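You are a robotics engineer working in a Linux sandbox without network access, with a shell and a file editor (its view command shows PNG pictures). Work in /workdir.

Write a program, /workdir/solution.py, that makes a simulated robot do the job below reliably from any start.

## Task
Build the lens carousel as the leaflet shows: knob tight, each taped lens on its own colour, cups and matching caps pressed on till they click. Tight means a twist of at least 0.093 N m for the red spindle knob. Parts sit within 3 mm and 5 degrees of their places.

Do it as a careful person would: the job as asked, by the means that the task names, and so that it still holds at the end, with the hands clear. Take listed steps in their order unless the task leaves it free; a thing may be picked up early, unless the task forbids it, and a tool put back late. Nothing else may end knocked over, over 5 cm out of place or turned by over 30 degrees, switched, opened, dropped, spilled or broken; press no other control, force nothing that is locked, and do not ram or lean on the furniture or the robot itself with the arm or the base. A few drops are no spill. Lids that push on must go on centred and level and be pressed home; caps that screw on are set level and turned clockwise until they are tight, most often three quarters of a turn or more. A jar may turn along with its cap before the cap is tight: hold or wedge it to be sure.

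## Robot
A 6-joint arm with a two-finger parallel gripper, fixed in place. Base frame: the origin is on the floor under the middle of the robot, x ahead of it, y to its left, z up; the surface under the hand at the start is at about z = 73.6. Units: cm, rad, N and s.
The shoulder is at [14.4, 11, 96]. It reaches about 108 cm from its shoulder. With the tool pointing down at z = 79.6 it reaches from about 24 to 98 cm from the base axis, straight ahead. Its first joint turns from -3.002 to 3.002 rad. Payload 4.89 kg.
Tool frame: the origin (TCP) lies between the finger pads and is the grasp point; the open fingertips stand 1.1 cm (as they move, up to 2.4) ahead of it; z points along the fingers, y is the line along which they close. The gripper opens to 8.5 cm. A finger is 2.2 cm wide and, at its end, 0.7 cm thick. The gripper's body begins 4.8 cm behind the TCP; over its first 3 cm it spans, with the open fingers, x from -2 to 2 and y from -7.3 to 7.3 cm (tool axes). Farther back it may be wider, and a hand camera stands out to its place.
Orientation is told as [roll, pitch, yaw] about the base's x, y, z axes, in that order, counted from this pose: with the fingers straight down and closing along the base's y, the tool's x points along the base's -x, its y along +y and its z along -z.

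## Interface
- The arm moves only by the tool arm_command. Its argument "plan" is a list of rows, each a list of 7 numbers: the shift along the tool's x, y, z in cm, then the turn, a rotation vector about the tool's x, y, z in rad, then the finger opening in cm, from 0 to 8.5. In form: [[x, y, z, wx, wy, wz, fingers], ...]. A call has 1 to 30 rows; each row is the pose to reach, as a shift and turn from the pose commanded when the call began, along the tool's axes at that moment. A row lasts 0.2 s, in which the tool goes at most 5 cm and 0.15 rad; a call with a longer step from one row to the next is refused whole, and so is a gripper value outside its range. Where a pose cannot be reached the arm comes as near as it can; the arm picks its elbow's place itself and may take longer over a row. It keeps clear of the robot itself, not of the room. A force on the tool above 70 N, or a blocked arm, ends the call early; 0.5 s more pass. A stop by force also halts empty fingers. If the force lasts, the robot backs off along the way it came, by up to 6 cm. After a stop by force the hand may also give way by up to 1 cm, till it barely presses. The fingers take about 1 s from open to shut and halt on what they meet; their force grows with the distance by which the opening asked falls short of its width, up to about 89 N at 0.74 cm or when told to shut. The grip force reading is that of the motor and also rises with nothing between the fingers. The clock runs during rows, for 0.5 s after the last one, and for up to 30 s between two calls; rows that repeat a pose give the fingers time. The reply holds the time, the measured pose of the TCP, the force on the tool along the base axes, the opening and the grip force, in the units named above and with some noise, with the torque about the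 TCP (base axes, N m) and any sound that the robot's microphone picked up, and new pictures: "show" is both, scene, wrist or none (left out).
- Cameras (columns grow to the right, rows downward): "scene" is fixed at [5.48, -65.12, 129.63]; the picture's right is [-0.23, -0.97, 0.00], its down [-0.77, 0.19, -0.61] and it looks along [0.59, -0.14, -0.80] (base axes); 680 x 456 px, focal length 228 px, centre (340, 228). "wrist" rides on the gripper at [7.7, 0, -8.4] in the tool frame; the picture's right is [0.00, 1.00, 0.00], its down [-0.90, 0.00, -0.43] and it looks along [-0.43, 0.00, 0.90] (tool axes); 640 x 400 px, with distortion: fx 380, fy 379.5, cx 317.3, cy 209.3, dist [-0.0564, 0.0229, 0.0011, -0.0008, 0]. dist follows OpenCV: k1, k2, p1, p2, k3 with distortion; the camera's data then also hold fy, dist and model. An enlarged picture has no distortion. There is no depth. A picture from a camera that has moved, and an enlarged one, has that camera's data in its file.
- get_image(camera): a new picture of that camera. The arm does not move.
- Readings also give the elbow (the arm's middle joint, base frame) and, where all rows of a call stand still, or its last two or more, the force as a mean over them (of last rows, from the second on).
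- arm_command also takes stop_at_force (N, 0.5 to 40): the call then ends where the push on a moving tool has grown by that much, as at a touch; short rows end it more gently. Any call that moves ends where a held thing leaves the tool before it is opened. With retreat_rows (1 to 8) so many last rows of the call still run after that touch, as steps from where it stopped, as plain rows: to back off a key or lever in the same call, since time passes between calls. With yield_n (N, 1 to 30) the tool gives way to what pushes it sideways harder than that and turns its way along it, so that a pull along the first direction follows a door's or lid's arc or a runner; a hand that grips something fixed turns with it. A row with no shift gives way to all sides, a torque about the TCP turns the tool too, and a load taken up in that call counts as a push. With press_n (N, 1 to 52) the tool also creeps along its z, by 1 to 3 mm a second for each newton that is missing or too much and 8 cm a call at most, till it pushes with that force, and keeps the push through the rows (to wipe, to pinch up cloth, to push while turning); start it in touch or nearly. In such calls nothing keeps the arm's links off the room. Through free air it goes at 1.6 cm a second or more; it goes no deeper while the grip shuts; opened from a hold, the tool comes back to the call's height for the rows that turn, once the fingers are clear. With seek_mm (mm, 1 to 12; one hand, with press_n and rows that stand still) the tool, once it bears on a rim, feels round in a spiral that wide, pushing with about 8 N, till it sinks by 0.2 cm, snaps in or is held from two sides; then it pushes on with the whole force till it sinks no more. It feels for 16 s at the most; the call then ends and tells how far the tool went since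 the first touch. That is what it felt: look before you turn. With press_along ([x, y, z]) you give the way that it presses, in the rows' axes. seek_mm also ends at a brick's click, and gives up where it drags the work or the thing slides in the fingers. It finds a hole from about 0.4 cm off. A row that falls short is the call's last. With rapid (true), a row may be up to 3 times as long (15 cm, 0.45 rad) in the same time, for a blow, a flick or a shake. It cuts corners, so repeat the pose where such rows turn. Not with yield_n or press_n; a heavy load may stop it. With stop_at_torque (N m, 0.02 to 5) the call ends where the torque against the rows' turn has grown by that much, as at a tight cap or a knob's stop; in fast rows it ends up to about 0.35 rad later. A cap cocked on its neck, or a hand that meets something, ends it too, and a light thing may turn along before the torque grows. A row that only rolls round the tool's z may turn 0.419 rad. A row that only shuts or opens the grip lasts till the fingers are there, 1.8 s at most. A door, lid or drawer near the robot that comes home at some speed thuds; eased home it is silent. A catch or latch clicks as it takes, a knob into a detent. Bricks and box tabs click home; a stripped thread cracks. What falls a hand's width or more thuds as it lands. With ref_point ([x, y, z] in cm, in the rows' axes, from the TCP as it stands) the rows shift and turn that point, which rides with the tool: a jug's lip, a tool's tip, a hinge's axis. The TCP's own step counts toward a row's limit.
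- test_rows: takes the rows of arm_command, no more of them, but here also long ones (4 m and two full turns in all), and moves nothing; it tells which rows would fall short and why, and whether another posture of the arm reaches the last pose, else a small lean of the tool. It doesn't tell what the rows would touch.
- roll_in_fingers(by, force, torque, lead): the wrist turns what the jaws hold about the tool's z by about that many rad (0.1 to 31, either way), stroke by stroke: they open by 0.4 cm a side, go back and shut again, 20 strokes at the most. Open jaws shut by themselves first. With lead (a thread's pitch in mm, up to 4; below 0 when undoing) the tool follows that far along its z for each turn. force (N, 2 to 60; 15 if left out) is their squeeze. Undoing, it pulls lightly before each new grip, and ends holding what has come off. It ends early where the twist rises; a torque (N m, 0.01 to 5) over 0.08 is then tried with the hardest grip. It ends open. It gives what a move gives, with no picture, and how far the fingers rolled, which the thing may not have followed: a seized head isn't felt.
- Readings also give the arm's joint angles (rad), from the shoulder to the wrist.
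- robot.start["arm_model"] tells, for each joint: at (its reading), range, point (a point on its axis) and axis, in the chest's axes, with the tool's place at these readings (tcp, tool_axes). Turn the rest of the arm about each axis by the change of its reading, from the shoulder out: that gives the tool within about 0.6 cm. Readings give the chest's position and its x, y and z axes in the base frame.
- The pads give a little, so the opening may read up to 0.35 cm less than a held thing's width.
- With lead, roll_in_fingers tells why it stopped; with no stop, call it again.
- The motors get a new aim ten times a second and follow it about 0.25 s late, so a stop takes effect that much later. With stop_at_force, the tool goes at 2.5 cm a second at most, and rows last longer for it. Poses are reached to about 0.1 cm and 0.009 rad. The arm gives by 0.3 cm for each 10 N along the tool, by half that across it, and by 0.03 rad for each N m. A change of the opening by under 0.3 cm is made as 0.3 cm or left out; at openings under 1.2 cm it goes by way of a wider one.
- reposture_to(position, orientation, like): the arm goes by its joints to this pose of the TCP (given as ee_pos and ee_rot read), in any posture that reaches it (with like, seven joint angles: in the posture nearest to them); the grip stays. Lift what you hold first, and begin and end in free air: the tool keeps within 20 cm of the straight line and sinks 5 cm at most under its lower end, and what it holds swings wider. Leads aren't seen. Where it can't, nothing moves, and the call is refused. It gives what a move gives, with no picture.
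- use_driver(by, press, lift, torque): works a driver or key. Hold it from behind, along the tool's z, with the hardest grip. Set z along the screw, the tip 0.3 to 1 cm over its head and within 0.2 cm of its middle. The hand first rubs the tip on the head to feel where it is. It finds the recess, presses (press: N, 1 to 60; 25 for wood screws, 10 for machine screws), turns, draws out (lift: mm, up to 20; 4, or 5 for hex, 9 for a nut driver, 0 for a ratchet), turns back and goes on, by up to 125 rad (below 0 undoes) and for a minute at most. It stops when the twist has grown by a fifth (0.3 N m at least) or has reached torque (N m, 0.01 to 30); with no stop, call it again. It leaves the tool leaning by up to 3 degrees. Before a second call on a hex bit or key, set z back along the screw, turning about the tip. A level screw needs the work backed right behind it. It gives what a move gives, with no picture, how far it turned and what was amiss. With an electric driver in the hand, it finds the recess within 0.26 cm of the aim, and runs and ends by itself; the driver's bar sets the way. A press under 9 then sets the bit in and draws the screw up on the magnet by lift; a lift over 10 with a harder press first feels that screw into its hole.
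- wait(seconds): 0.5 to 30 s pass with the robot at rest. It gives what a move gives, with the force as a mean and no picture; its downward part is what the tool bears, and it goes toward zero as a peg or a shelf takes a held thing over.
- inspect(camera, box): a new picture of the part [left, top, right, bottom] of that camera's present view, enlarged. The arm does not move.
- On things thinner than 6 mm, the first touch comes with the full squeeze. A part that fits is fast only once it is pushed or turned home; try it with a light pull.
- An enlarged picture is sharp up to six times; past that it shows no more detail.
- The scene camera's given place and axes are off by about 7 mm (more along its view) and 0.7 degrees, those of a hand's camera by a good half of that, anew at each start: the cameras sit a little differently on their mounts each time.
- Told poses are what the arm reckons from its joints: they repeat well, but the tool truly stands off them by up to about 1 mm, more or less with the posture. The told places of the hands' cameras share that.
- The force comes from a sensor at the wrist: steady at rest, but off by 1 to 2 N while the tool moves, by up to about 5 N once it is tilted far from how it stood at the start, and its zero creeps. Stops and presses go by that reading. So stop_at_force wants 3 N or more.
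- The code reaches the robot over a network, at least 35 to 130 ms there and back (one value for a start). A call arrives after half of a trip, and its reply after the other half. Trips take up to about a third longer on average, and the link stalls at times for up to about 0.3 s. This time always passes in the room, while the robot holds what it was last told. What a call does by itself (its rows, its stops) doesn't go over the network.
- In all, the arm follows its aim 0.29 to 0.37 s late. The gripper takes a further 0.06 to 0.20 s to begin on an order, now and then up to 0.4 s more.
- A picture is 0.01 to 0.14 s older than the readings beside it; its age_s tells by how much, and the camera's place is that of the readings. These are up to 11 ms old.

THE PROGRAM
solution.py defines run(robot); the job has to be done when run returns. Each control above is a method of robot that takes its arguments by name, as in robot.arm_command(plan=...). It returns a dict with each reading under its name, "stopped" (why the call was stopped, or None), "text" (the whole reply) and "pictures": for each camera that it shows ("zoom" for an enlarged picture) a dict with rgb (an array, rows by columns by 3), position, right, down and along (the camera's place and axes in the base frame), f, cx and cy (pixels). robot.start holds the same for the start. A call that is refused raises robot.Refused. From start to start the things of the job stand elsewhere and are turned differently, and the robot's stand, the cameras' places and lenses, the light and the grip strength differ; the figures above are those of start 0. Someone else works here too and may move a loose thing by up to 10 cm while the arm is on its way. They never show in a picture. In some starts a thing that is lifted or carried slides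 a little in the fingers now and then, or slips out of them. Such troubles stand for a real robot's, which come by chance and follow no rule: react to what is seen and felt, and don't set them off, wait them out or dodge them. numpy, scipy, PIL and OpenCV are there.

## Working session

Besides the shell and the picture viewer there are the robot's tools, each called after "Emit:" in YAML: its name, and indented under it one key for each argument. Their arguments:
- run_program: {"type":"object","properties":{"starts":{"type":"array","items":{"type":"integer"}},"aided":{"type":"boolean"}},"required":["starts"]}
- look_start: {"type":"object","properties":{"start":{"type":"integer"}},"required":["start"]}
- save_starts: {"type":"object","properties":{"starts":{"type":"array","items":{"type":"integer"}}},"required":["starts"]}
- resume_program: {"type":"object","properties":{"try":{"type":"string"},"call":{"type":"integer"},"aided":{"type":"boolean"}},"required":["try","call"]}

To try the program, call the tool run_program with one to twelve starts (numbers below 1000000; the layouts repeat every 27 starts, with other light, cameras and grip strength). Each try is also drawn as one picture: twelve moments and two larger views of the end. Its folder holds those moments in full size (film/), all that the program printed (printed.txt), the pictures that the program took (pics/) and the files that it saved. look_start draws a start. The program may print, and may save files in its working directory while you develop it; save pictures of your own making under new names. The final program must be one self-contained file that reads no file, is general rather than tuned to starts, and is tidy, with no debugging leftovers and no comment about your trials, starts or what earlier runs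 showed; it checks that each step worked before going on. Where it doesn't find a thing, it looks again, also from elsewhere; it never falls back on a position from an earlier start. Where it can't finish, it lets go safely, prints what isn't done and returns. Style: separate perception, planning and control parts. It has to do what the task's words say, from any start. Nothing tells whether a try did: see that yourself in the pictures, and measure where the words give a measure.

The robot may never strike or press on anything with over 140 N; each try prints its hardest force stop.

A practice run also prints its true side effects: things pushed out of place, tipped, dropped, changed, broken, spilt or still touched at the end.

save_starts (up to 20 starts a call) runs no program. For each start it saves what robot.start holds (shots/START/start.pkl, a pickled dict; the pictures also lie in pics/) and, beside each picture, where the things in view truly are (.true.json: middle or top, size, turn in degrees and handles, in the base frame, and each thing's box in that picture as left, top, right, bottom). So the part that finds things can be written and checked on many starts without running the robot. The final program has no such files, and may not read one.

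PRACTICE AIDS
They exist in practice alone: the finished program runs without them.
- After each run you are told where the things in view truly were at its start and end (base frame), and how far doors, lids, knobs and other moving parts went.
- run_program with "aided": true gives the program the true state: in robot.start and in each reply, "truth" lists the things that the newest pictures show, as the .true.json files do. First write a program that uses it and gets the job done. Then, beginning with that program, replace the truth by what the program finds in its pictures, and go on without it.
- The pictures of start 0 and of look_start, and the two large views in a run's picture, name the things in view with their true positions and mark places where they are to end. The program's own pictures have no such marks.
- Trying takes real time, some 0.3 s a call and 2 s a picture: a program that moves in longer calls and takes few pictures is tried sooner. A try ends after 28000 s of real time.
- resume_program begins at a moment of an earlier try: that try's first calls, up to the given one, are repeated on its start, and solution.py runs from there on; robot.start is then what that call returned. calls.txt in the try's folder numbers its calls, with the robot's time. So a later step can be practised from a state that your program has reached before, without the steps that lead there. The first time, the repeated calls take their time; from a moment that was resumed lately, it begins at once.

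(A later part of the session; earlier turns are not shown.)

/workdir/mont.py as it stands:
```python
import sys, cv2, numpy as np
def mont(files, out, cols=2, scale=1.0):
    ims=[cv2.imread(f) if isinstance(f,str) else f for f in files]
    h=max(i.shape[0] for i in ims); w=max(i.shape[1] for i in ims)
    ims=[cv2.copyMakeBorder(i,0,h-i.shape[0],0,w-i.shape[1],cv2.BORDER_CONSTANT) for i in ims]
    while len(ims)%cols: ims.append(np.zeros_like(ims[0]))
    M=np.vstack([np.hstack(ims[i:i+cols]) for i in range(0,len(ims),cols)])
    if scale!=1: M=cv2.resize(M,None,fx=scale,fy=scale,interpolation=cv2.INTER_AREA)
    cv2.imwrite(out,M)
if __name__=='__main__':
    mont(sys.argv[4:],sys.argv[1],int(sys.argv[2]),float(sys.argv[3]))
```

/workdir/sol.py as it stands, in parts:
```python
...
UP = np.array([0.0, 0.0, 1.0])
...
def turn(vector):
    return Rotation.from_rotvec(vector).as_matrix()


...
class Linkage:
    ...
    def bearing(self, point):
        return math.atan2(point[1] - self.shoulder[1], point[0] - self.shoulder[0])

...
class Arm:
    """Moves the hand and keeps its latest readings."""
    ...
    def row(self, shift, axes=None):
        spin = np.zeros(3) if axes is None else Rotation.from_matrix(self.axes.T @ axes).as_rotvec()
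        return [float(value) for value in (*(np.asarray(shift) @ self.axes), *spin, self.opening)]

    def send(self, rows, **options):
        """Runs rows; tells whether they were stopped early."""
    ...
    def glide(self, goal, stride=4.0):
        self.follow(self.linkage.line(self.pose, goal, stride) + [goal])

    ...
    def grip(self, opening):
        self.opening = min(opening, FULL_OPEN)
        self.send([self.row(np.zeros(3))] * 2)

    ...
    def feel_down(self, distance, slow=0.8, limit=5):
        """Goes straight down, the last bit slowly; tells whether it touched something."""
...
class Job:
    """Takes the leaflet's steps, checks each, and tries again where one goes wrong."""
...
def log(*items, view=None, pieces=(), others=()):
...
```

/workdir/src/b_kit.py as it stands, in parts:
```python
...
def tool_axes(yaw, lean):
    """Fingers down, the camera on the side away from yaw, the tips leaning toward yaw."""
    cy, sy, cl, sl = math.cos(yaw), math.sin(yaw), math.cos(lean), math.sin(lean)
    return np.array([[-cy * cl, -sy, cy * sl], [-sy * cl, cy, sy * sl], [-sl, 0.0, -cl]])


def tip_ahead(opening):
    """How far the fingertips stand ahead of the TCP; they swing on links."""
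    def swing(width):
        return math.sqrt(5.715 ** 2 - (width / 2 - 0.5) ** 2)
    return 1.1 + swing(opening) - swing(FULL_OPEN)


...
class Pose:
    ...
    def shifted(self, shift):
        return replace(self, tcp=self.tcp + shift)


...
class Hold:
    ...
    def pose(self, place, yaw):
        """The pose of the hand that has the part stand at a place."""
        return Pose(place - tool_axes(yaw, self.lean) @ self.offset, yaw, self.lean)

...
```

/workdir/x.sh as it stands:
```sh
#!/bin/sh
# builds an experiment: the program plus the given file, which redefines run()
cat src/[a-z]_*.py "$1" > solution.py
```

```bash
cd /workdir && sed -n 515,552p runs/017_start16/calls.txt | awk '{printf "%s:%s ", $1,$2}'; cat > e1.py <<'EOF'


def tr(reply, *names):
    return [(t["name"][:12], t.get("middle"), t.get("size")) for t in reply.get("truth", []) if any(n in t["name"] for n in names)]


def run(robot):
    import builtins
    print = builtins.print
    r = robot.get_image(camera="wrist")
    print(r["text"][:600]); print(r["truth"][0])
    print(tr(r, "white"))
    axes = Rotation.from_euler("xyz", robot.start["ee_rot"]).as_matrix() @ tool_axes(0, 0)
    for k in range(22):
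        r = robot.arm_command(plan=[[*(np.array([0, 0, -0.15]) @ axes), 0, 0, 0, 3.7]] * 3, show="wrist" if k % 5 == 4 else "none")
        print(r["ee_pos"], r["ee_rot"], r.get("mean force"), r["moment"], r.get("heard"), tr(r, "white"))
        if r["contact_force"][2] > 55: break
EOF
sh x.sh e1.py; python3 mont.py tmp/a.png 3 0.66 runs/017_start16/v07[5-9].jpg runs/017_start16/v080.jpg
```

```text
515:956.9 516:959.1 517:961.2 518:963.3 519:965.2 520:966.2 521:967.5 522:968.9 523:970.2 524:971.5 525:972.8 526:974.1 527:975.4 528:976.8 529:978.1 530:979.4 531:980.7 532:982.0 533:983.3 534:984.6 535:986.0 536:987.3 537:988.6 538:989.9 539:991.2 540:992.5 541:993.9 542:995.2 543:996.5 544:997.8 545:999.1 546:1000.4 547:1001.7 548:1003.0 549:1004.4 550:1005.7 551:1007.2 552:1007.2 
```

View /workdir/tmp/a.png

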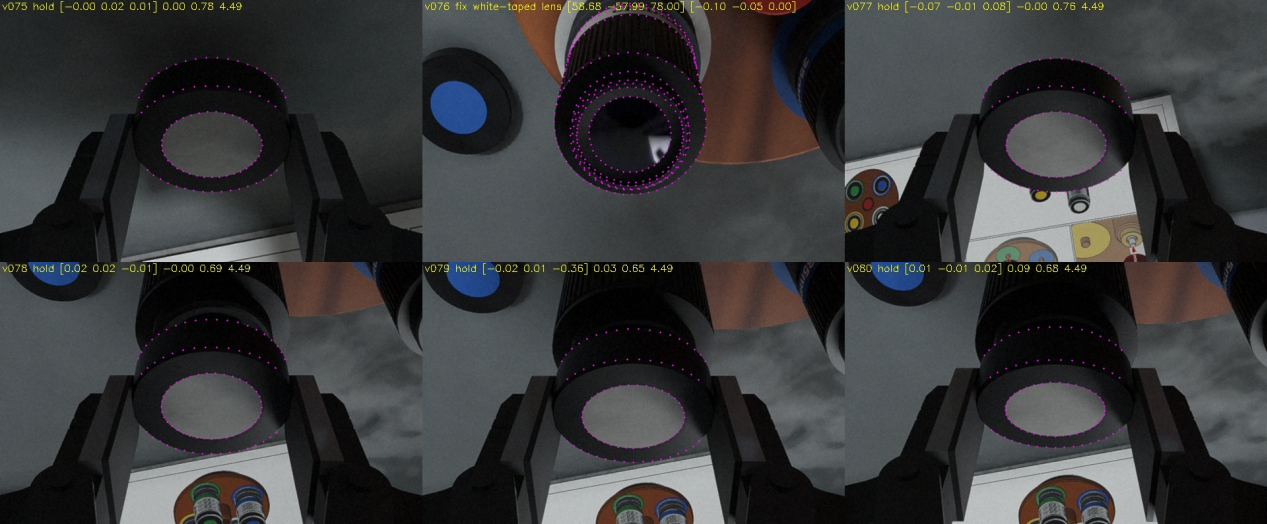

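Emit:
resume_program:
  try: "017_start16"
  call: 521
  aided: true

```text
start 16: the program ran to its end; ended at 997 s after 23 calls; force stops 0; side effects: lt lens white is still touched; lt cap white is still touched; picture: runs/019_start16/film.png
truly, at the start (base frame, cm): iron carousel foot middle [60.1, -51.5, 77.2], turned -133.0 degrees; nylon glide ring middle [71.8, -21.3, 73.6], turned -175.0 degrees; pegged wooden platter middle [82.4, -37.1, 74.9], turned 154.0 degrees; brass collar middle [64.9, -25.5, 73.4], turned 144.0 degrees; blue-taped lens middle [72.9, -59.7, 75.9], turned 105.0 degrees; green-taped lens middle [26.5, -72.2, 76.3], turned -140.0 degrees; yellow-taped lens middle [65.9, -72.1, 75.3], turned 138.0 degrees; white-taped lens middle [45.4, -76.7, 76.6], turned -4.0 degrees; red spindle knob middle [58.1, -20.8, 74.0], turned 146.0 degrees; grey lens cup middle [56.2, -29.4, 74.0], turned -41.0 degrees; blue-dotted cap middle [53.4, -66.0, 73.6], turned 105.0 degrees; grey lens cup middle [46.4, -40.1, 74.0], turned 40.0 degrees; green-dotted cap middle [33.5, -57.6, 73.6], turned -156.0 degrees; grey lens cup middle [41.1, -49.3, 74.0], turned 103.0 degrees; yellow-dotted cap middle [43.9, -95.6, 73.6], turned 121.0 degrees; grey lens cup middle [32.2, -79.2, 74.0], turned -64.0 degrees
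truly, at the end (base frame, cm): pegged wooden platter middle [60.1, -51.4, 77.7], turned 123.0 degrees; brass collar middle [60.1, -51.5, 80.0], turned 110.0 degrees; blue-taped lens middle [66.6, -52.9, 80.9], turned 141.0 degrees; green-taped lens middle [61.5, -45.1, 81.5], turned -114.0 degrees; yellow-taped lens middle [53.6, -50.2, 80.4], turned 133.0 degrees; white-taped lens middle [58.7, -58.1, 81.5], turned 11.0 degrees; red spindle knob middle [60.1, -51.4, 81.5], turned 116.0 degrees; grey lens cup middle [61.4, -45.0, 78.3], turned -59.0 degrees; blue-dotted cap middle [53.4, -66.0, 73.6], turned 105.0 degrees; grey lens cup middle [58.7, -57.9, 77.9], turned 46.0 degrees; green-dotted cap middle [33.5, -57.6, 73.6], turned -156.0 degrees; grey lens cup middle [53.6, -50.1, 78.1], turned 112.0 degrees; yellow-dotted cap middle [43.9, -95.6, 73.6], turned 121.0 degrees; grey lens cup middle [66.5, -52.8, 78.1], turned -35.0 degrees; white-dotted cap middle [58.7, -58.2, 85.0], turned 30.0 degrees; leaflet middle [72.4, -91.2, 86.3], turned -129.0 degrees
2, -0.53, 13.01] [0.08, 0.0, -0.01] None [('white-taped ', None, [5.1, 5.1, 7.3])]
[58.59, -58.01, 87.13] [0.009, -0.248, -0.996] [-0.16, -0.89, 15.99] [0.1, -0.06, -0.01] None [('white-taped ', None, [5.1, 5.1, 7.3])]
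[58.64, -58.02, 87.12] [0.007, -0.248, -0.995] [-1.46, -1.11, 18.46] [0.1, -0.04, -0.01] None [('white-taped ', None, [5.1, 5.1, 7.3])]
[58.6, -58.04, 87.12] [0.009, -0.249, -0.995] [-0.6, -0.14, 20.44] [0.12, -0.1, 0.01] None [('white-taped ', None, [5.1, 5.1, 7.3])]
[58.6, -58.06, 87.11] [0.009, -0.251, -0.995] [-0.66, 0.34, 23.82] [0.1, -0.09, -0.01] None [('white-taped ', None, [5.1, 5.1, 7.3])]
[58.58, -58.05, 87.1] [0.009, -0.253, -0.995] [-0.34, -1.0, 25.52] [0.11, -0.06, -0.01] None [('white-taped ', None, [5.1, 5.1, 7.3])]
[58.62, -58.07, 87.08] [0.005, -0.257, -0.995] [-2.18, 0.33, 28.95] [-0.03, 0.0, -0.01] None [('white-taped ', None, [5.1, 5.1, 7.3])]
[58.61, -58.08, 87.07] [0.005, -0.258, -0.995] [-0.96, -0.19, 30.73] [-0.03, 0.03, -0.02] None [('white-taped ', None, [5.1, 5.1, 7.3])]
[58.63, -58.12, 86.91] [0.005, -0.258, -0.995] [-1.14, 0.03, 31.17] [-0.04, -0.1, 0.0] None [('white-taped ', None, [5.1, 5.1, 7.3])]
[58.62, -58.12, 86.8] [0.007, -0.258, -0.995] [-0.85, 0.16, 32.71] [0.05, -0.06, 0.01] None [('white-taped ', None, [5.1, 5.1, 7.3])]
[58.62, -58.12, 86.8] [0.009, -0.258, -0.995] [-1.01, 0.43, 34.74] [0.08, -0.11, 0.01] None [('white-taped ', None, [5.1, 5.1, 7.3])]
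[58.62, -58.12, 86.79] [0.009, -0.258, -0.995] [-1.15, 0.72, 36.61] [0.12, -0.11, 0.03] None [('white-taped ', None, [5.1, 5.1, 7.3])]
[58.63, -58.13, 86.77] [0.01, -0.26, -0.995] [-1.43, 1.22, 39.89] [0.14, -0.13, 0.03] None [('white-taped ', None, [5.1, 5.1, 7.3])]
[58.63, -58.13, 86.76] [0.01, -0.26, -0.995] [-1.62, 1.58, 42.1] [0.15, -0.15, 0.05] None [('white-taped ', None, [5.1, 5.1, 7.3])]
[58.64, -58.14, 86.76] [0.01, -0.26, -0.995] [-1.92, 2.18, 45.53] [0.18, -0.11, 0.05] None [('white-taped ', None, [5.1, 5.1, 7.3])]
[58.65, -58.14, 86.75] [0.01, -0.262, -0.995] [-2.06, 2.48, 47.54] [0.19, -0.09, 0.05] None [('white-taped ', None, [5.1, 5.1, 7.3])]
[58.64, -58.13, 86.75] [0.011, -0.265, -0.995] [-1.59, 0.63, 50.74] [0.18, -0.16, 0.05] None [('white-taped ', None, [5.1, 5.1, 7.3])]
[58.67, -58.14, 86.73] [0.012, -0.263, -0.995] [-2.4, 2.9, 52.78] [0.22, -0.11, 0.07] None [('white-taped ', None, [5.1, 5.1, 7.3])]
[58.67, -58.14, 86.73] [0.012, -0.267, -0.995] [-2.02, 1.5, 55.96] [0.21, -0.12, 0.06] None [('white-taped ', None, [5.1, 5.1, 7.3])]
```

```bash
cd /workdir && head -22 runs/019_start16/printed.txt | cut -c1-260; grep -h "^end" runs/017_start16/log.txt | head -12;  grep -h "^end" runs/017_start12/log.txt | grep True; for r in runs/01[67]*; do echo $r $(grep -h "^end" $r/log.txt | grep True | awk '{print $7}' | tr -d ']'); done
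```

```text
taken
{'name': 'iron carousel foot', 'centre': [60.1, -51.4, 77.2], 'size': [15.0, 15.0, 8.4], 'yaw': -149.0, 'tilt': 0, 'foot_top_z': [73.0, 81.4]}
[('white-taped ', None, [5.1, 5.1, 7.3])]
[58.64, -58.0, 87.2] [0.005, -0.241, -0.995] [-0.31, 0.43, 5.71] [-0.01, 0.06, -0.02] None [('white-taped ', None, [5.1, 5.1, 7.3])]
[58.64, -58.03, 87.18] [0.005, -0.241, -0.995] [-0.32, 0.51, 7.7] [0.06, 0.06, -0.02] None [('white-taped ', None, [5.1, 5.1, 7.3])]
[58.63, -58.02, 87.17] [0.007, -0.243, -0.995] [-0.08, -0.41, 11.19] [0.05, 0.03, -0.02] None [('white-taped ', None, [5.1, 5.1, 7.3])]
[58.61, -57.98, 87.16] [0.007, -0.244, -0.995] [-0.02, -0.53, 13.01] [0.08, 0.0, -0.01] None [('white-taped ', None, [5.1, 5.1, 7.3])]
[58.59, -58.01, 87.13] [0.009, -0.248, -0.996] [-0.16, -0.89, 15.99] [0.1, -0.06, -0.01] None [('white-taped ', None, [5.1, 5.1, 7.3])]
[58.64, -58.02, 87.12] [0.007, -0.248, -0.995] [-1.46, -1.11, 18.46] [0.1, -0.04, -0.01] None [('white-taped ', None, [5.1, 5.1, 7.3])]
[58.6, -58.04, 87.12] [0.009, -0.249, -0.995] [-0.6, -0.14, 20.44] [0.12, -0.1, 0.01] None [('white-taped ', None, [5.1, 5.1, 7.3])]
[58.6, -58.06, 87.11] [0.009, -0.251, -0.995] [-0.66, 0.34, 23.82] [0.1, -0.09, -0.01] None [('white-taped ', None, [5.1, 5.1, 7.3])]
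[58.58, -58.05, 87.1] [0.009, -0.253, -0.995] [-0.34, -1.0, 25.52] [0.11, -0.06, -0.01] None [('white-taped ', None, [5.1, 5.1, 7.3])]
[58.62, -58.07, 87.08] [0.005, -0.257, -0.995] [-2.18, 0.33, 28.95] [-0.03, 0.0, -0.01] None [('white-taped ', None, [5.1, 5.1, 7.3])]
[58.61, -58.08, 87.07] [0.005, -0.258, -0.995] [-0.96, -0.19, 30.73] [-0.03, 0.03, -0.02] None [('white-taped ', None, [5.1, 5.1, 7.3])]
[58.63, -58.12, 86.91] [0.005, -0.258, -0.995] [-1.14, 0.03, 31.17] [-0.04, -0.1, 0.0] None [('white-taped ', None, [5.1, 5.1, 7.3])]
[58.62, -58.12, 86.8] [0.007, -0.258, -0.995] [-0.85, 0.16, 32.71] [0.05, -0.06, 0.01] None [('white-taped ', None, [5.1, 5.1, 7.3])]
[58.62, -58.12, 86.8] [0.009, -0.258, -0.995] [-1.01, 0.43, 34.74] [0.08, -0.11, 0.01] None [('white-taped ', None, [5.1, 5.1, 7.3])]
[58.62, -58.12, 86.79] [0.009, -0.258, -0.995] [-1.15, 0.72, 36.61] [0.12, -0.11, 0.03] None [('white-taped ', None, [5.1, 5.1, 7.3])]
[58.63, -58.13, 86.77] [0.01, -0.26, -0.995] [-1.43, 1.22, 39.89] [0.14, -0.13, 0.03] None [('white-taped ', None, [5.1, 5.1, 7.3])]
[58.63, -58.13, 86.76] [0.01, -0.26, -0.995] [-1.62, 1.58, 42.1] [0.15, -0.15, 0.05] None [('white-taped ', None, [5.1, 5.1, 7.3])]
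[58.64, -58.14, 86.76] [0.01, -0.26, -0.995] [-1.92, 2.18, 45.53] [0.18, -0.11, 0.05] None [('white-taped ', None, [5.1, 5.1, 7.3])]
[58.65, -58.14, 86.75] [0.01, -0.262, -0.995] [-2.06, 2.48, 47.54] [0.19, -0.09, 0.05] None [('white-taped ', None, [5.1, 5.1, 7.3])]
end [0.07 0.04 0.03] [-0.31 -0.11 0.54] False
end [-0.00 0.00 0.02] [0.19 -0.02 1.22] False
end [0.05 -0.03 -0.12] [-0.37 -0.01 0.53] False
end [0.10 0.00 -0.09] [-0.38 2.23 25.68] True
end [-0.03 -0.13 -0.08] [-2.73 0.10 20.27] True
end [0.14 -0.02 -0.14] [0.51 1.23 28.61] True
end [0.00 -0.22 -0.49] [-1.78 -0.26 26.53] True
end [0.06 -0.02 0.02] [-0.39 -0.59 2.53] False
end [-0.01 0.02 0.07] [0.06 -0.50 2.70] False
end [0.05 -0.01 0.01] [0.63 -0.42 2.96] False
end [0.02 -0.00 0.03] [-0.21 -0.29 1.36] False
end [0.02 -0.26 -0.39] [-0.08 2.53 56.43] False
end [0.14 -0.03 -0.14] [0.93 1.69 42.61] True
end [0.00 -0.22 -0.14] [-0.36 0.26 42.28] True
end [0.23 -0.02 -0.14] [0.41 1.02 45.86] True
end [0.01 -0.23 -0.17] [-1.52 1.38 42.61] True
end [0.04 -0.15 -0.12] [-0.45 -1.60 10.89] True
end [-0.02 -0.10 -0.16] [-1.18 1.81 15.61] True
end [0.12 0.00 -0.15] [-0.66 2.74 21.72] True
end [0.11 -0.11 -0.17] [0.69 0.61 22.15] True
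runs/016_start1 6.56 1.37 10.31 0.51 35.48 34.64 29.99 30.64
runs/016_start2 10.82 14.28 16.27 15.97 24.54 14.44 14.29 11.12
runs/016_start3
runs/016_start4 9.31 16.96 20.17 14.99
runs/016_start5 1.39 0.34 1.38 1.45 14.16 11.00 12.19 13.29
runs/016_start6 33.40 44.10 38.25 38.50 16.74 22.71 16.72 28.08
runs/017_start10 44.84 43.48 30.61 46.01 10.16 13.20 11.02 15.64
runs/017_start12 42.61 42.28 45.86 42.61 10.89 15.61 21.72 22.15
runs/017_start16 25.68 20.27 28.61 26.53
runs/017_start17 0.72 -0.10 9.61 10.94 -1.34 -0.77 0.62 -0.73
runs/017_start18
runs/017_start8
runs/017_start9 0.52 -0.49 9.48 7.82 10.86 9.37 9.35 10.16
```

```bash
cd /workdir && cat > e1.py <<'EOF'


def tr(reply, *names):
    return [(t["name"][6:12], t["centre"], t["tilt"]) for t in reply.get("truth", []) if any(n in t["name"] for n in names)]


def run(robot):
    job = Job(robot); arm = job.arm
    arm.grip(6)
    yaw = arm.pose.yaw
    arm.glide(arm.pose.shifted(4 * UP), 1)
    r = robot.get_image(camera="wrist")
    c = np.array([t for t in r["truth"] if "white-dotted" in t["name"]][0]["centre"])
    log(tr(r, "white"))
    arm.grip(0)
    arm.glide(Pose(c + (0.6 + tip_ahead(0) + 0.5) * UP, yaw, 0), 1)
    arm.feel_down(1.0)
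    for k in range(30):
        r = robot.arm_command(plan=[arm.row(-0.2 * UP)] * 3, show="wrist" if k % 6 == 5 else "none")
        log(r["ee_pos"], r.get("mean force"), r["moment"], r.get("heard"), tr(r, "white") if k % 6 == 5 else "")
        if r["contact_force"][2] > 66 or r.get("heard"): break
EOF
sh x.sh e1.py
```

```text
(no output)
```

Emit:
resume_program:
  try: "017_start16"
  call: 521
  aided: true

```text
start 16: the program crashed; ended at 968 s after 0 calls; force stops 0; side effects: lt cap white is still touched; picture: runs/020_start16/film.png
truly, at the start (base frame, cm): iron carousel foot middle [60.1, -51.5, 77.2], turned -133.0 degrees; nylon glide ring middle [71.8, -21.3, 73.6], turned -175.0 degrees; pegged wooden platter middle [82.4, -37.1, 74.9], turned 154.0 degrees; brass collar middle [64.9, -25.5, 73.4], turned 144.0 degrees; blue-taped lens middle [72.9, -59.7, 75.9], turned 105.0 degrees; green-taped lens middle [26.5, -72.2, 76.3], turned -140.0 degrees; yellow-taped lens middle [65.9, -72.1, 75.3], turned 138.0 degrees; white-taped lens middle [45.4, -76.7, 76.6], turned -4.0 degrees; red spindle knob middle [58.1, -20.8, 74.0], turned 146.0 degrees; grey lens cup middle [56.2, -29.4, 74.0], turned -41.0 degrees; blue-dotted cap middle [53.4, -66.0, 73.6], turned 105.0 degrees; grey lens cup middle [46.4, -40.1, 74.0], turned 40.0 degrees; green-dotted cap middle [33.5, -57.6, 73.6], turned -156.0 degrees; grey lens cup middle [41.1, -49.3, 74.0], turned 103.0 degrees; yellow-dotted cap middle [43.9, -95.6, 73.6], turned 121.0 degrees; grey lens cup middle [32.2, -79.2, 74.0], turned -64.0 degrees
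truly, at the end (base frame, cm): pegged wooden platter middle [60.1, -51.5, 77.7], turned 123.0 degrees; brass collar middle [60.1, -51.5, 80.0], turned 110.0 degrees; blue-taped lens middle [66.6, -52.9, 80.9], turned 141.0 degrees; green-taped lens middle [61.5, -45.0, 81.3], turned -115.0 degrees; yellow-taped lens middle [53.6, -50.1, 80.4], turned 133.0 degrees; white-taped lens middle [58.6, -58.0, 81.6], turned 11.0 degrees; red spindle knob middle [60.1, -51.4, 81.5], turned 116.0 degrees; grey lens cup middle [61.5, -45.0, 78.1], turned -59.0 degrees; blue-dotted cap middle [53.4, -66.0, 73.6], turned 105.0 degrees; grey lens cup middle [58.6, -57.9, 78.0], turned 46.0 degrees; green-dotted cap middle [33.5, -57.6, 73.6], turned -156.0 degrees; grey lens cup middle [53.6, -50.0, 78.1], turned 111.0 degrees; yellow-dotted cap middle [43.9, -95.6, 73.6], turned 121.0 degrees; grey lens cup middle [66.5, -52.9, 78.1], turned -35.0 degrees; white-dotted cap middle [58.7, -58.0, 85.2], turned 31.0 degrees; leaflet middle [72.4, -91.2, 86.3], turned -129.0 degrees
Traceback (most recent call last):
  File "solution.py", line 1640, in run
    job = Job(robot); arm = job.arm
  File "solution.py", line 1329, in __init__
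    self.linkage, self.scout = self.arm.linkage, Scout(robot, self.arm, self.bench)
                                                 ~~~~~^^^^^^^^^^^^^^^^^^^^^^^^^^^^^
  File "solution.py", line 1117, in __init__
    scene = robot.start["pictures"]["scene"]
            ~~~~~~~~~~~~~~~~~~~~~~~^^^^^^^^^
KeyError: 'scene'
```

```bash
cd /workdir && cat runs/020_start16/log.txt | cut -c1-200 | tail -14
```

```text
cat: runs/020_start16/log.txt: No such file or directory
```

```bash
cd /workdir && sed -i 's/job = Job(robot); arm = job.arm/arm = Arm(robot)/' e1.py && sh x.sh e1.py
```

```text
(no output)
```

Emit:
resume_program:
  try: "017_start16"
  call: 521
  aided: true

```text
start 16: the program ran to its end; ended at 994 s after 19 calls; force stops 0; side effects: lt cap white is still touched; picture: runs/021_start16/film.png
truly, at the start (base frame, cm): iron carousel foot middle [60.1, -51.5, 77.2], turned -133.0 degrees; nylon glide ring middle [71.8, -21.3, 73.6], turned -175.0 degrees; pegged wooden platter middle [82.4, -37.1, 74.9], turned 154.0 degrees; brass collar middle [64.9, -25.5, 73.4], turned 144.0 degrees; blue-taped lens middle [72.9, -59.7, 75.9], turned 105.0 degrees; green-taped lens middle [26.5, -72.2, 76.3], turned -140.0 degrees; yellow-taped lens middle [65.9, -72.1, 75.3], turned 138.0 degrees; white-taped lens middle [45.4, -76.7, 76.6], turned -4.0 degrees; red spindle knob middle [58.1, -20.8, 74.0], turned 146.0 degrees; grey lens cup middle [56.2, -29.4, 74.0], turned -41.0 degrees; blue-dotted cap middle [53.4, -66.0, 73.6], turned 105.0 degrees; grey lens cup middle [46.4, -40.1, 74.0], turned 40.0 degrees; green-dotted cap middle [33.5, -57.6, 73.6], turned -156.0 degrees; grey lens cup middle [41.1, -49.3, 74.0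], turned 103.0 degrees; yellow-dotted cap middle [43.9, -95.6, 73.6], turned 121.0 degrees; grey lens cup middle [32.2, -79.2, 74.0], turned -64.0 degrees
truly, at the end (base frame, cm): pegged wooden platter middle [60.1, -51.4, 77.7], turned 124.0 degrees; blue-taped lens middle [66.6, -52.8, 80.9], turned 142.0 degrees; green-taped lens middle [61.4, -45.1, 81.5], turned -113.0 degrees; yellow-taped lens middle [53.6, -50.3, 80.4], turned 134.0 degrees; white-taped lens middle [58.8, -58.1, 81.5], turned 12.0 degrees; red spindle knob middle [60.1, -51.4, 81.5], turned 116.0 degrees; grey lens cup middle [61.3, -45.0, 78.3], turned -58.0 degrees; blue-dotted cap middle [53.4, -66.0, 73.6], turned 105.0 degrees; grey lens cup middle [58.8, -57.9, 77.9], turned 47.0 degrees; green-dotted cap middle [33.5, -57.6, 73.6], turned -156.0 degrees; grey lens cup middle [53.6, -50.2, 78.1], turned 113.0 degrees; yellow-dotted cap middle [43.9, -95.6, 73.6], turned 121.0 degrees; grey lens cup middle [66.5, -52.7, 78.1], turned -34.0 degrees; white-dotted cap middle [58.8, -58.2, 85.0], turned 31.0 degrees; leaflet middle [72.4, -91.2, 86.3], turned -129.0 degrees
```

```bash
cd /workdir && head -1 runs/021_start16/log.txt; cat runs/021_start16/log.txt | cut -c1-200 | tail -10
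```

```text
[[taped  [58.60 -58.00 81.70] 0] [dotted [58.70 -58.00 85.20] 0]]
[58.71 -58.17 88.06] [0.16 -0.35 12.68] [0.02 0.13 0.02] None 
[58.75 -58.20 88.03] [-0.32 0.17 16.83] [0.09 0.17 0.01] None 
[58.75 -58.22 88.02] [-0.39 0.97 20.30] [0.11 0.15 0.02] None [[taped  [58.70 -58.10 81.50] 1] [dotted [58.70 -58.20 85.10] 1]]
[58.75 -58.26 88.01] [-0.67 1.53 23.84] [0.13 0.18 0.01] None 
[58.74 -58.25 88.00] [-0.32 0.42 26.00] [0.10 0.18 0.01] None 
[58.75 -58.25 87.99] [-0.46 0.63 29.34] [0.10 0.19 0.02] None 
[58.76 -58.27 87.98] [-0.76 1.10 32.88] [0.14 0.15 0.01] None 
[58.82 -58.26 87.93] [-1.08 2.20 36.53] [0.12 0.15 0.02] None 
[58.85 -58.27 87.90] [-1.48 2.82 40.04] [0.12 0.22 0.05] None [[taped  [58.80 -58.10 81.50] 2] [dotted [58.80 -58.20 85.00] 1]]
[58.82 -58.25 87.86] [-0.87 3.87 43.02] [0.31 0.21 0.04] snap 
```

```bash
cd /workdir && grep roll_in runs/016_start2/calls.txt; cat > e1.py <<'EOF'


def tr(reply, *names):
    return [(t["name"][-5:], t["centre"], t["yaw"], t["tilt"]) for t in reply.get("truth", []) if any(n in t["name"] for n in names)]


def run(robot):
    arm = Arm(robot)
    r = robot.get_image(camera="wrist")
    log([t for t in r["truth"] if "knob" in t["name"]][0])
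    c = np.array([t for t in r["truth"] if "knob" in t["name"]][0]["centre"])
    b = arm.linkage.bearing(c)
    arm.grip(4.6)
    arm.glide(Pose(arm.tcp, b + 2.3, 0))
    arm.grip(2.4)
    log(arm.reply["moment"], arm.force)
    for k in range(6):
        stopped = arm.send([arm.row(np.zeros(3), arm.axes @ turn(0.03 * n * UP)) for n in range(1, 31)], stop_at_torque=0.06, show="wrist")
        log(arm.pose.yaw - b, arm.reply["moment"], arm.force, arm.reply["stopped"], tr(arm.reply, "knob", "foot"))
        if stopped: break
    for k in range(16):
        arm.send([arm.row(np.zeros(3), arm.axes @ turn(0.02 * UP))] * 3, show="wrist")
        log(arm.pose.yaw - b, arm.reply["moment"], arm.force, arm.reply.get("heard"), tr(arm.reply, "knob", "foot"))
    arm.grip(4.6)
    log(arm.reply["moment"], tr(robot.get_image(camera="wrist"), "knob", "foot"))
EOF
sh x.sh e1.py
```

```text
198 364.4 s roll_in_fingers
199 434.2 s roll_in_fingers
200 471.6 s roll_in_fingers
```

Emit:
resume_program:
  try: "016_start2"
  call: 199
  aided: true

```text
start 2: the program ran to its end; ended at 500 s after 27 calls; force stops 0; side effects: none; picture: runs/022_start2/film.png
truly, at the start (base frame, cm): iron carousel foot middle [55.1, -36.9, 77.4], turned -122.0 degrees; nylon glide ring middle [58.2, -2.1, 73.8], turned 62.0 degrees; pegged wooden platter middle [79.2, -23.2, 75.1], turned 114.0 degrees; brass collar middle [53.8, -9.2, 73.6], turned 55.0 degrees; blue-taped lens middle [42.3, -58.0, 76.1], turned 153.0 degrees; green-taped lens middle [30.1, -76.0, 76.5], turned 176.0 degrees; yellow-taped lens middle [71.7, -42.7, 75.6], turned -15.0 degrees; white-taped lens middle [63.6, -52.4, 76.9], turned 83.0 degrees; red spindle knob middle [60.5, -17.0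, 74.2], turned 14.0 degrees; grey lens cup middle [52.1, -15.5, 74.3], turned -123.0 degrees; blue-dotted cap middle [32.6, -64.9, 73.8], turned 119.0 degrees; grey lens cup middle [42.9, -45.1, 74.3], turned -82.0 degrees; green-dotted cap middle [21.1, -59.6, 73.8], turned 130.0 degrees; grey lens cup middle [42.6, -28.2, 74.3], turned 161.0 degrees; yellow-dotted cap middle [49.9, -68.6, 73.8], turned 45.0 degrees; grey lens cup middle [34.2, -52.8, 74.3], turned 95.0 degrees
truly, at the end (base frame, cm): iron carousel foot middle [55.1, -36.6, 77.4], turned -124.0 degrees; pegged wooden platter middle [55.1, -36.6, 77.9], turned 93.0 degrees; brass collar middle [55.1, -36.6, 80.2], turned 82.0 degrees; blue-taped lens middle [42.3, -58.0, 76.1], turned 153.0 degrees; green-taped lens middle [30.1, -76.0, 76.5], turned 176.0 degrees; yellow-taped lens middle [71.7, -42.7, 75.6], turned -15.0 degrees; white-taped lens middle [63.6, -52.4, 76.9], turned 83.0 degrees; red spindle knob middle [55.1, -36.6, 81.7], turned 2.0 degrees; grey lens cup middle [52.1, -15.5, 74.3], turned -123.0 degrees; blue-dotted cap middle [32.6, -64.9, 73.8], turned 119.0 degrees; grey lens cup middle [42.9, -45.1, 74.3], turned -82.0 degrees; green-dotted cap middle [21.1, -59.6, 73.8], turned 130.0 degrees; grey lens cup middle [42.6, -28.2, 74.3], turned 161.0 degrees; yellow-dotted cap middle [49.9, -68.6, 73.8], turned 45.0 degrees; grey lens cup middle [34.2, -52.8, 74.3], turned 95.0 degrees; white-dotted cap middle [52.7, -50.6, 73.8], turned 51.0 degrees
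```

```bash
cd /workdir && cat runs/022_start2/log.txt | cut -c1-200
```

```text
{'name': 'red spindle knob', 'centre': [55.1, -36.9, 81.8], 'size': [3.2, 3.2, 2.0], 'yaw': -151.0, 'tilt': 0, 'foot_top_z': [80.8, 82.8]}
[0.01 -0.01 0.00] [-0.71 -0.13 -0.43]
1.40 [0.00 -0.04 0.02] [1.00 -2.90 -0.50] None [[ foot [55.10 -36.90 77.40] -122.00 0] [ knob [55.10 -36.90 81.80] 157.00 0]]
0.50 [0.00 -0.13 0.02] [0.50 -3.20 -1.00] None [[ foot [55.10 -36.80 77.40] -122.00 0] [ knob [55.10 -36.80 81.70] 106.00 0]]
-0.39 [0.09 -0.33 0.03] [-4.30 -0.70 -0.60] None [[ foot [55.00 -36.70 77.40] -123.00 0] [ knob [55.00 -36.70 81.70] 54.00 0]]
-1.00 [-0.09 -0.28 -0.07] [-3.20 0.60 -0.80] stopped in row 21: the torque grew by the amount asked; the commanded pose is now the measured one [[ foot [55.10 -36.60 77.40] -124.00 0] [ knob [55.10 -3
-1.01 [-0.07 -0.12 0.03] [-2.28 1.14 -0.47] None [[ foot [55.10 -36.60 77.40] -124.00 0] [ knob [55.10 -36.60 81.70] 19.00 0]]
-1.03 [-0.03 -0.35 0.09] [-1.86 0.85 -0.55] None [[ foot [55.10 -36.60 77.40] -124.00 0] [ knob [55.10 -36.60 81.70] 18.00 0]]
-1.05 [-0.23 -0.40 0.12] [-1.63 1.11 -0.75] None [[ foot [55.10 -36.60 77.40] -124.00 0] [ knob [55.10 -36.60 81.70] 16.00 0]]
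-1.07 [-0.24 -0.38 0.11] [-1.53 1.03 -0.86] None [[ foot [55.10 -36.60 77.40] -124.00 0] [ knob [55.10 -36.60 81.70] 15.00 0]]
-1.10 [-0.21 -0.16 0.11] [-0.91 0.64 -0.74] None [[ foot [55.10 -36.60 77.40] -124.00 0] [ knob [55.10 -36.60 81.70] 14.00 0]]
-1.11 [-0.05 -0.26 0.09] [-1.01 0.68 -0.85] None [[ foot [55.10 -36.60 77.40] -124.00 0] [ knob [55.10 -36.60 81.70] 13.00 0]]
-1.13 [-0.07 -0.30 0.05] [-0.95 0.59 -0.64] None [[ foot [55.10 -36.60 77.40] -124.00 0] [ knob [55.10 -36.60 81.70] 12.00 0]]
-1.15 [-0.03 -0.13 0.14] [-0.77 0.15 -0.34] None [[ foot [55.10 -36.60 77.40] -124.00 0] [ knob [55.10 -36.60 81.70] 11.00 0]]
-1.17 [-0.06 -0.06 0.14] [-0.64 0.27 -0.21] None [[ foot [55.10 -36.60 77.40] -124.00 0] [ knob [55.10 -36.60 81.70] 10.00 0]]
-1.19 [-0.22 -0.36 0.11] [-1.38 0.74 -0.41] None [[ foot [55.10 -36.60 77.40] -124.00 0] [ knob [55.10 -36.60 81.70] 8.00 0]]
-1.21 [-0.09 -0.08 0.13] [-0.80 0.55 -0.33] None [[ foot [55.10 -36.60 77.40] -124.00 0] [ knob [55.10 -36.60 81.70] 7.00 0]]
-1.23 [-0.02 -0.33 0.12] [-1.31 0.27 -0.56] None [[ foot [55.10 -36.60 77.40] -124.00 0] [ knob [55.10 -36.60 81.70] 6.00 0]]
-1.26 [-0.03 -0.16 0.14] [-1.11 0.26 -0.30] None [[ foot [55.10 -36.60 77.40] -124.00 0] [ knob [55.10 -36.60 81.70] 5.00 0]]
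-1.27 [-0.05 -0.20 0.16] [-1.35 0.28 -0.09] None [[ foot [55.10 -36.60 77.40] -124.00 0] [ knob [55.10 -36.60 81.70] 4.00 0]]
-1.29 [0.00 -0.09 0.14] [-1.00 -0.07 0.08] None [[ foot [55.10 -36.60 77.40] -124.00 0] [ knob [55.10 -36.60 81.70] 2.00 0]]
-1.31 [0.00 -0.12 0.17] [-0.85 -0.25 -0.18] None [[ foot [55.10 -36.60 77.40] -124.00 0] [ knob [55.10 -36.60 81.70] 2.00 0]]
[0.04 -0.12 0.02] [[ foot [55.10 -36.60 77.40] -124.00 0] [ knob [55.10 -36.60 81.70] 2.00 0]]
```

```bash
cd /workdir && sed -i 's/for k in range(16):/for k in range(20):/; s/turn(0.02 \* UP))\] \* 3/turn(0.06 * UP))] * 3/; s/arm.grip(2.4)/arm.grip(2.9)/; s/return \[(t\["name"\]\[-5:\], t\["centre"\], t\["yaw"\], t\["tilt"\])/return [(t["yaw"])/' e1.py && sh x.sh e1.py
```

```text
(no output)
```

Emit:
resume_program:
  try: "016_start2"
  call: 199
  aided: true

```text
start 2: the program ran to its end; ended at 509 s after 31 calls; force stops 0; side effects: none; picture: runs/023_start2/film.png
truly, at the start (base frame, cm): iron carousel foot middle [55.1, -36.9, 77.4], turned -122.0 degrees; nylon glide ring middle [58.2, -2.1, 73.8], turned 62.0 degrees; pegged wooden platter middle [79.2, -23.2, 75.1], turned 114.0 degrees; brass collar middle [53.8, -9.2, 73.6], turned 55.0 degrees; blue-taped lens middle [42.3, -58.0, 76.1], turned 153.0 degrees; green-taped lens middle [30.1, -76.0, 76.5], turned 176.0 degrees; yellow-taped lens middle [71.7, -42.7, 75.6], turned -15.0 degrees; white-taped lens middle [63.6, -52.4, 76.9], turned 83.0 degrees; red spindle knob middle [60.5, -17.0, 74.2], turned 14.0 degrees; grey lens cup middle [52.1, -15.5, 74.3], turned -123.0 degrees; blue-dotted cap middle [32.6, -64.9, 73.8], turned 119.0 degrees; grey lens cup middle [42.9, -45.1, 74.3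], turned -82.0 degrees; green-dotted cap middle [21.1, -59.6, 73.8], turned 130.0 degrees; grey lens cup middle [42.6, -28.2, 74.3], turned 161.0 degrees; yellow-dotted cap middle [49.9, -68.6, 73.8], turned 45.0 degrees; grey lens cup middle [34.2, -52.8, 74.3], turned 95.0 degrees
truly, at the end (base frame, cm): iron carousel foot middle [55.2, -36.7, 77.4], turned -147.0 degrees; pegged wooden platter middle [55.2, -36.7, 77.9], turned 71.0 degrees; brass collar middle [55.3, -36.7, 80.2], turned 59.0 degrees; blue-taped lens middle [42.3, -58.0, 76.1], turned 153.0 degrees; green-taped lens middle [30.1, -76.0, 76.5], turned 176.0 degrees; yellow-taped lens middle [71.7, -42.7, 75.6], turned -15.0 degrees; white-taped lens middle [63.6, -52.4, 76.9], turned 83.0 degrees; red spindle knob middle [55.2, -36.7, 81.7], turned -22.0 degrees; grey lens cup middle [52.1, -15.5, 74.3], turned -123.0 degrees; blue-dotted cap middle [32.6, -64.9, 73.8], turned 119.0 degrees; grey lens cup middle [42.9, -45.1, 74.3], turned -82.0 degrees; green-dotted cap middle [21.1, -59.6, 73.8], turned 130.0 degrees; grey lens cup middle [42.6, -28.2, 74.3], turned 161.0 degrees; yellow-dotted cap middle [49.9, -68.6, 73.8], turned 45.0 degrees; grey lens cup middle [34.2, -52.8, 74.3], turned 95.0 degrees; white-dotted cap middle [52.7, -50.6, 73.8], turned 51.0 degrees
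```

```bash
cd /workdir && tail -n +2 runs/023_start2/log.txt | cut -c1-100
```

```text
[-0.01 -0.01 -0.01] [-0.57 -0.14 -0.48]
1.40 [-0.01 0.00 0.04] [1.40 -3.10 -0.90] None [-122.00 157.00]
0.50 [-0.08 -0.03 0.01] [0.90 -1.90 -3.10] None [-123.00 106.00]
-0.40 [-0.08 -0.06 0.00] [-0.90 0.30 -3.20] None [-123.00 54.00]
-0.95 [-0.06 -0.11 -0.05] [-1.70 1.40 -0.40] stopped in row 19: the torque grew by the amount asked;
-1.00 [0.06 -0.16 0.08] [-1.50 -0.11 -0.29] None [-123.00 20.00]
-1.06 [0.00 -0.13 0.10] [-1.41 0.40 1.94] None [-123.00 17.00]
-1.12 [-0.02 -0.07 0.12] [-1.03 0.53 2.40] None [-123.00 13.00]
-1.18 [-0.08 -0.06 0.15] [-0.73 0.88 1.99] None [-123.00 10.00]
-1.24 [-0.10 -0.05 0.17] [-1.06 0.91 1.94] None [-123.00 6.00]
-1.30 [-0.05 -0.03 0.17] [-0.83 0.83 2.27] None [-123.00 3.00]
-1.35 [-0.10 -0.05 0.37] [-0.82 0.60 2.28] None [-123.00 2.00]
-1.42 [-0.05 -0.06 0.35] [-1.09 0.39 2.63] None [-123.00 2.00]
-1.47 [-0.04 -0.04 0.33] [-3.09 -0.03 2.55] None [-124.00 2.00]
-1.54 [0.01 -0.05 0.27] [-0.49 -0.06 0.02] None [-124.00 2.00]
-1.60 [-0.10 0.01 0.17] [-2.04 0.29 -0.61] None [-124.00 2.00]
-1.66 [-0.01 -0.05 0.20] [-2.69 1.29 -0.42] None [-124.00 2.00]
-1.71 [-0.05 -0.07 0.21] [-1.36 1.70 -0.21] None [-125.00 0.00]
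-1.78 [-0.06 -0.16 0.32] [-1.04 0.15 -0.47] None [-128.00 -3.00]
-1.83 [-0.07 -0.09 0.33] [-0.88 0.37 -0.13] None [-131.00 -6.00]
-1.89 [-0.05 -0.13 0.31] [-0.86 0.40 -0.41] None [-134.00 -9.00]
-1.95 [-0.03 -0.15 0.32] [-1.25 0.28 -0.41] None [-138.00 -13.00]
-2.01 [0.07 -0.09 0.33] [-1.11 -0.12 -0.72] None [-141.00 -16.00]
-2.07 [-0.03 -0.15 0.34] [-0.82 0.25 -0.12] None [-144.00 -19.00]
-2.13 [-0.03 -0.04 0.32] [-0.44 0.19 -0.20] None [-147.00 -22.00]
[-0.01 -0.02 0.00] [-147.00 -22.00]
```

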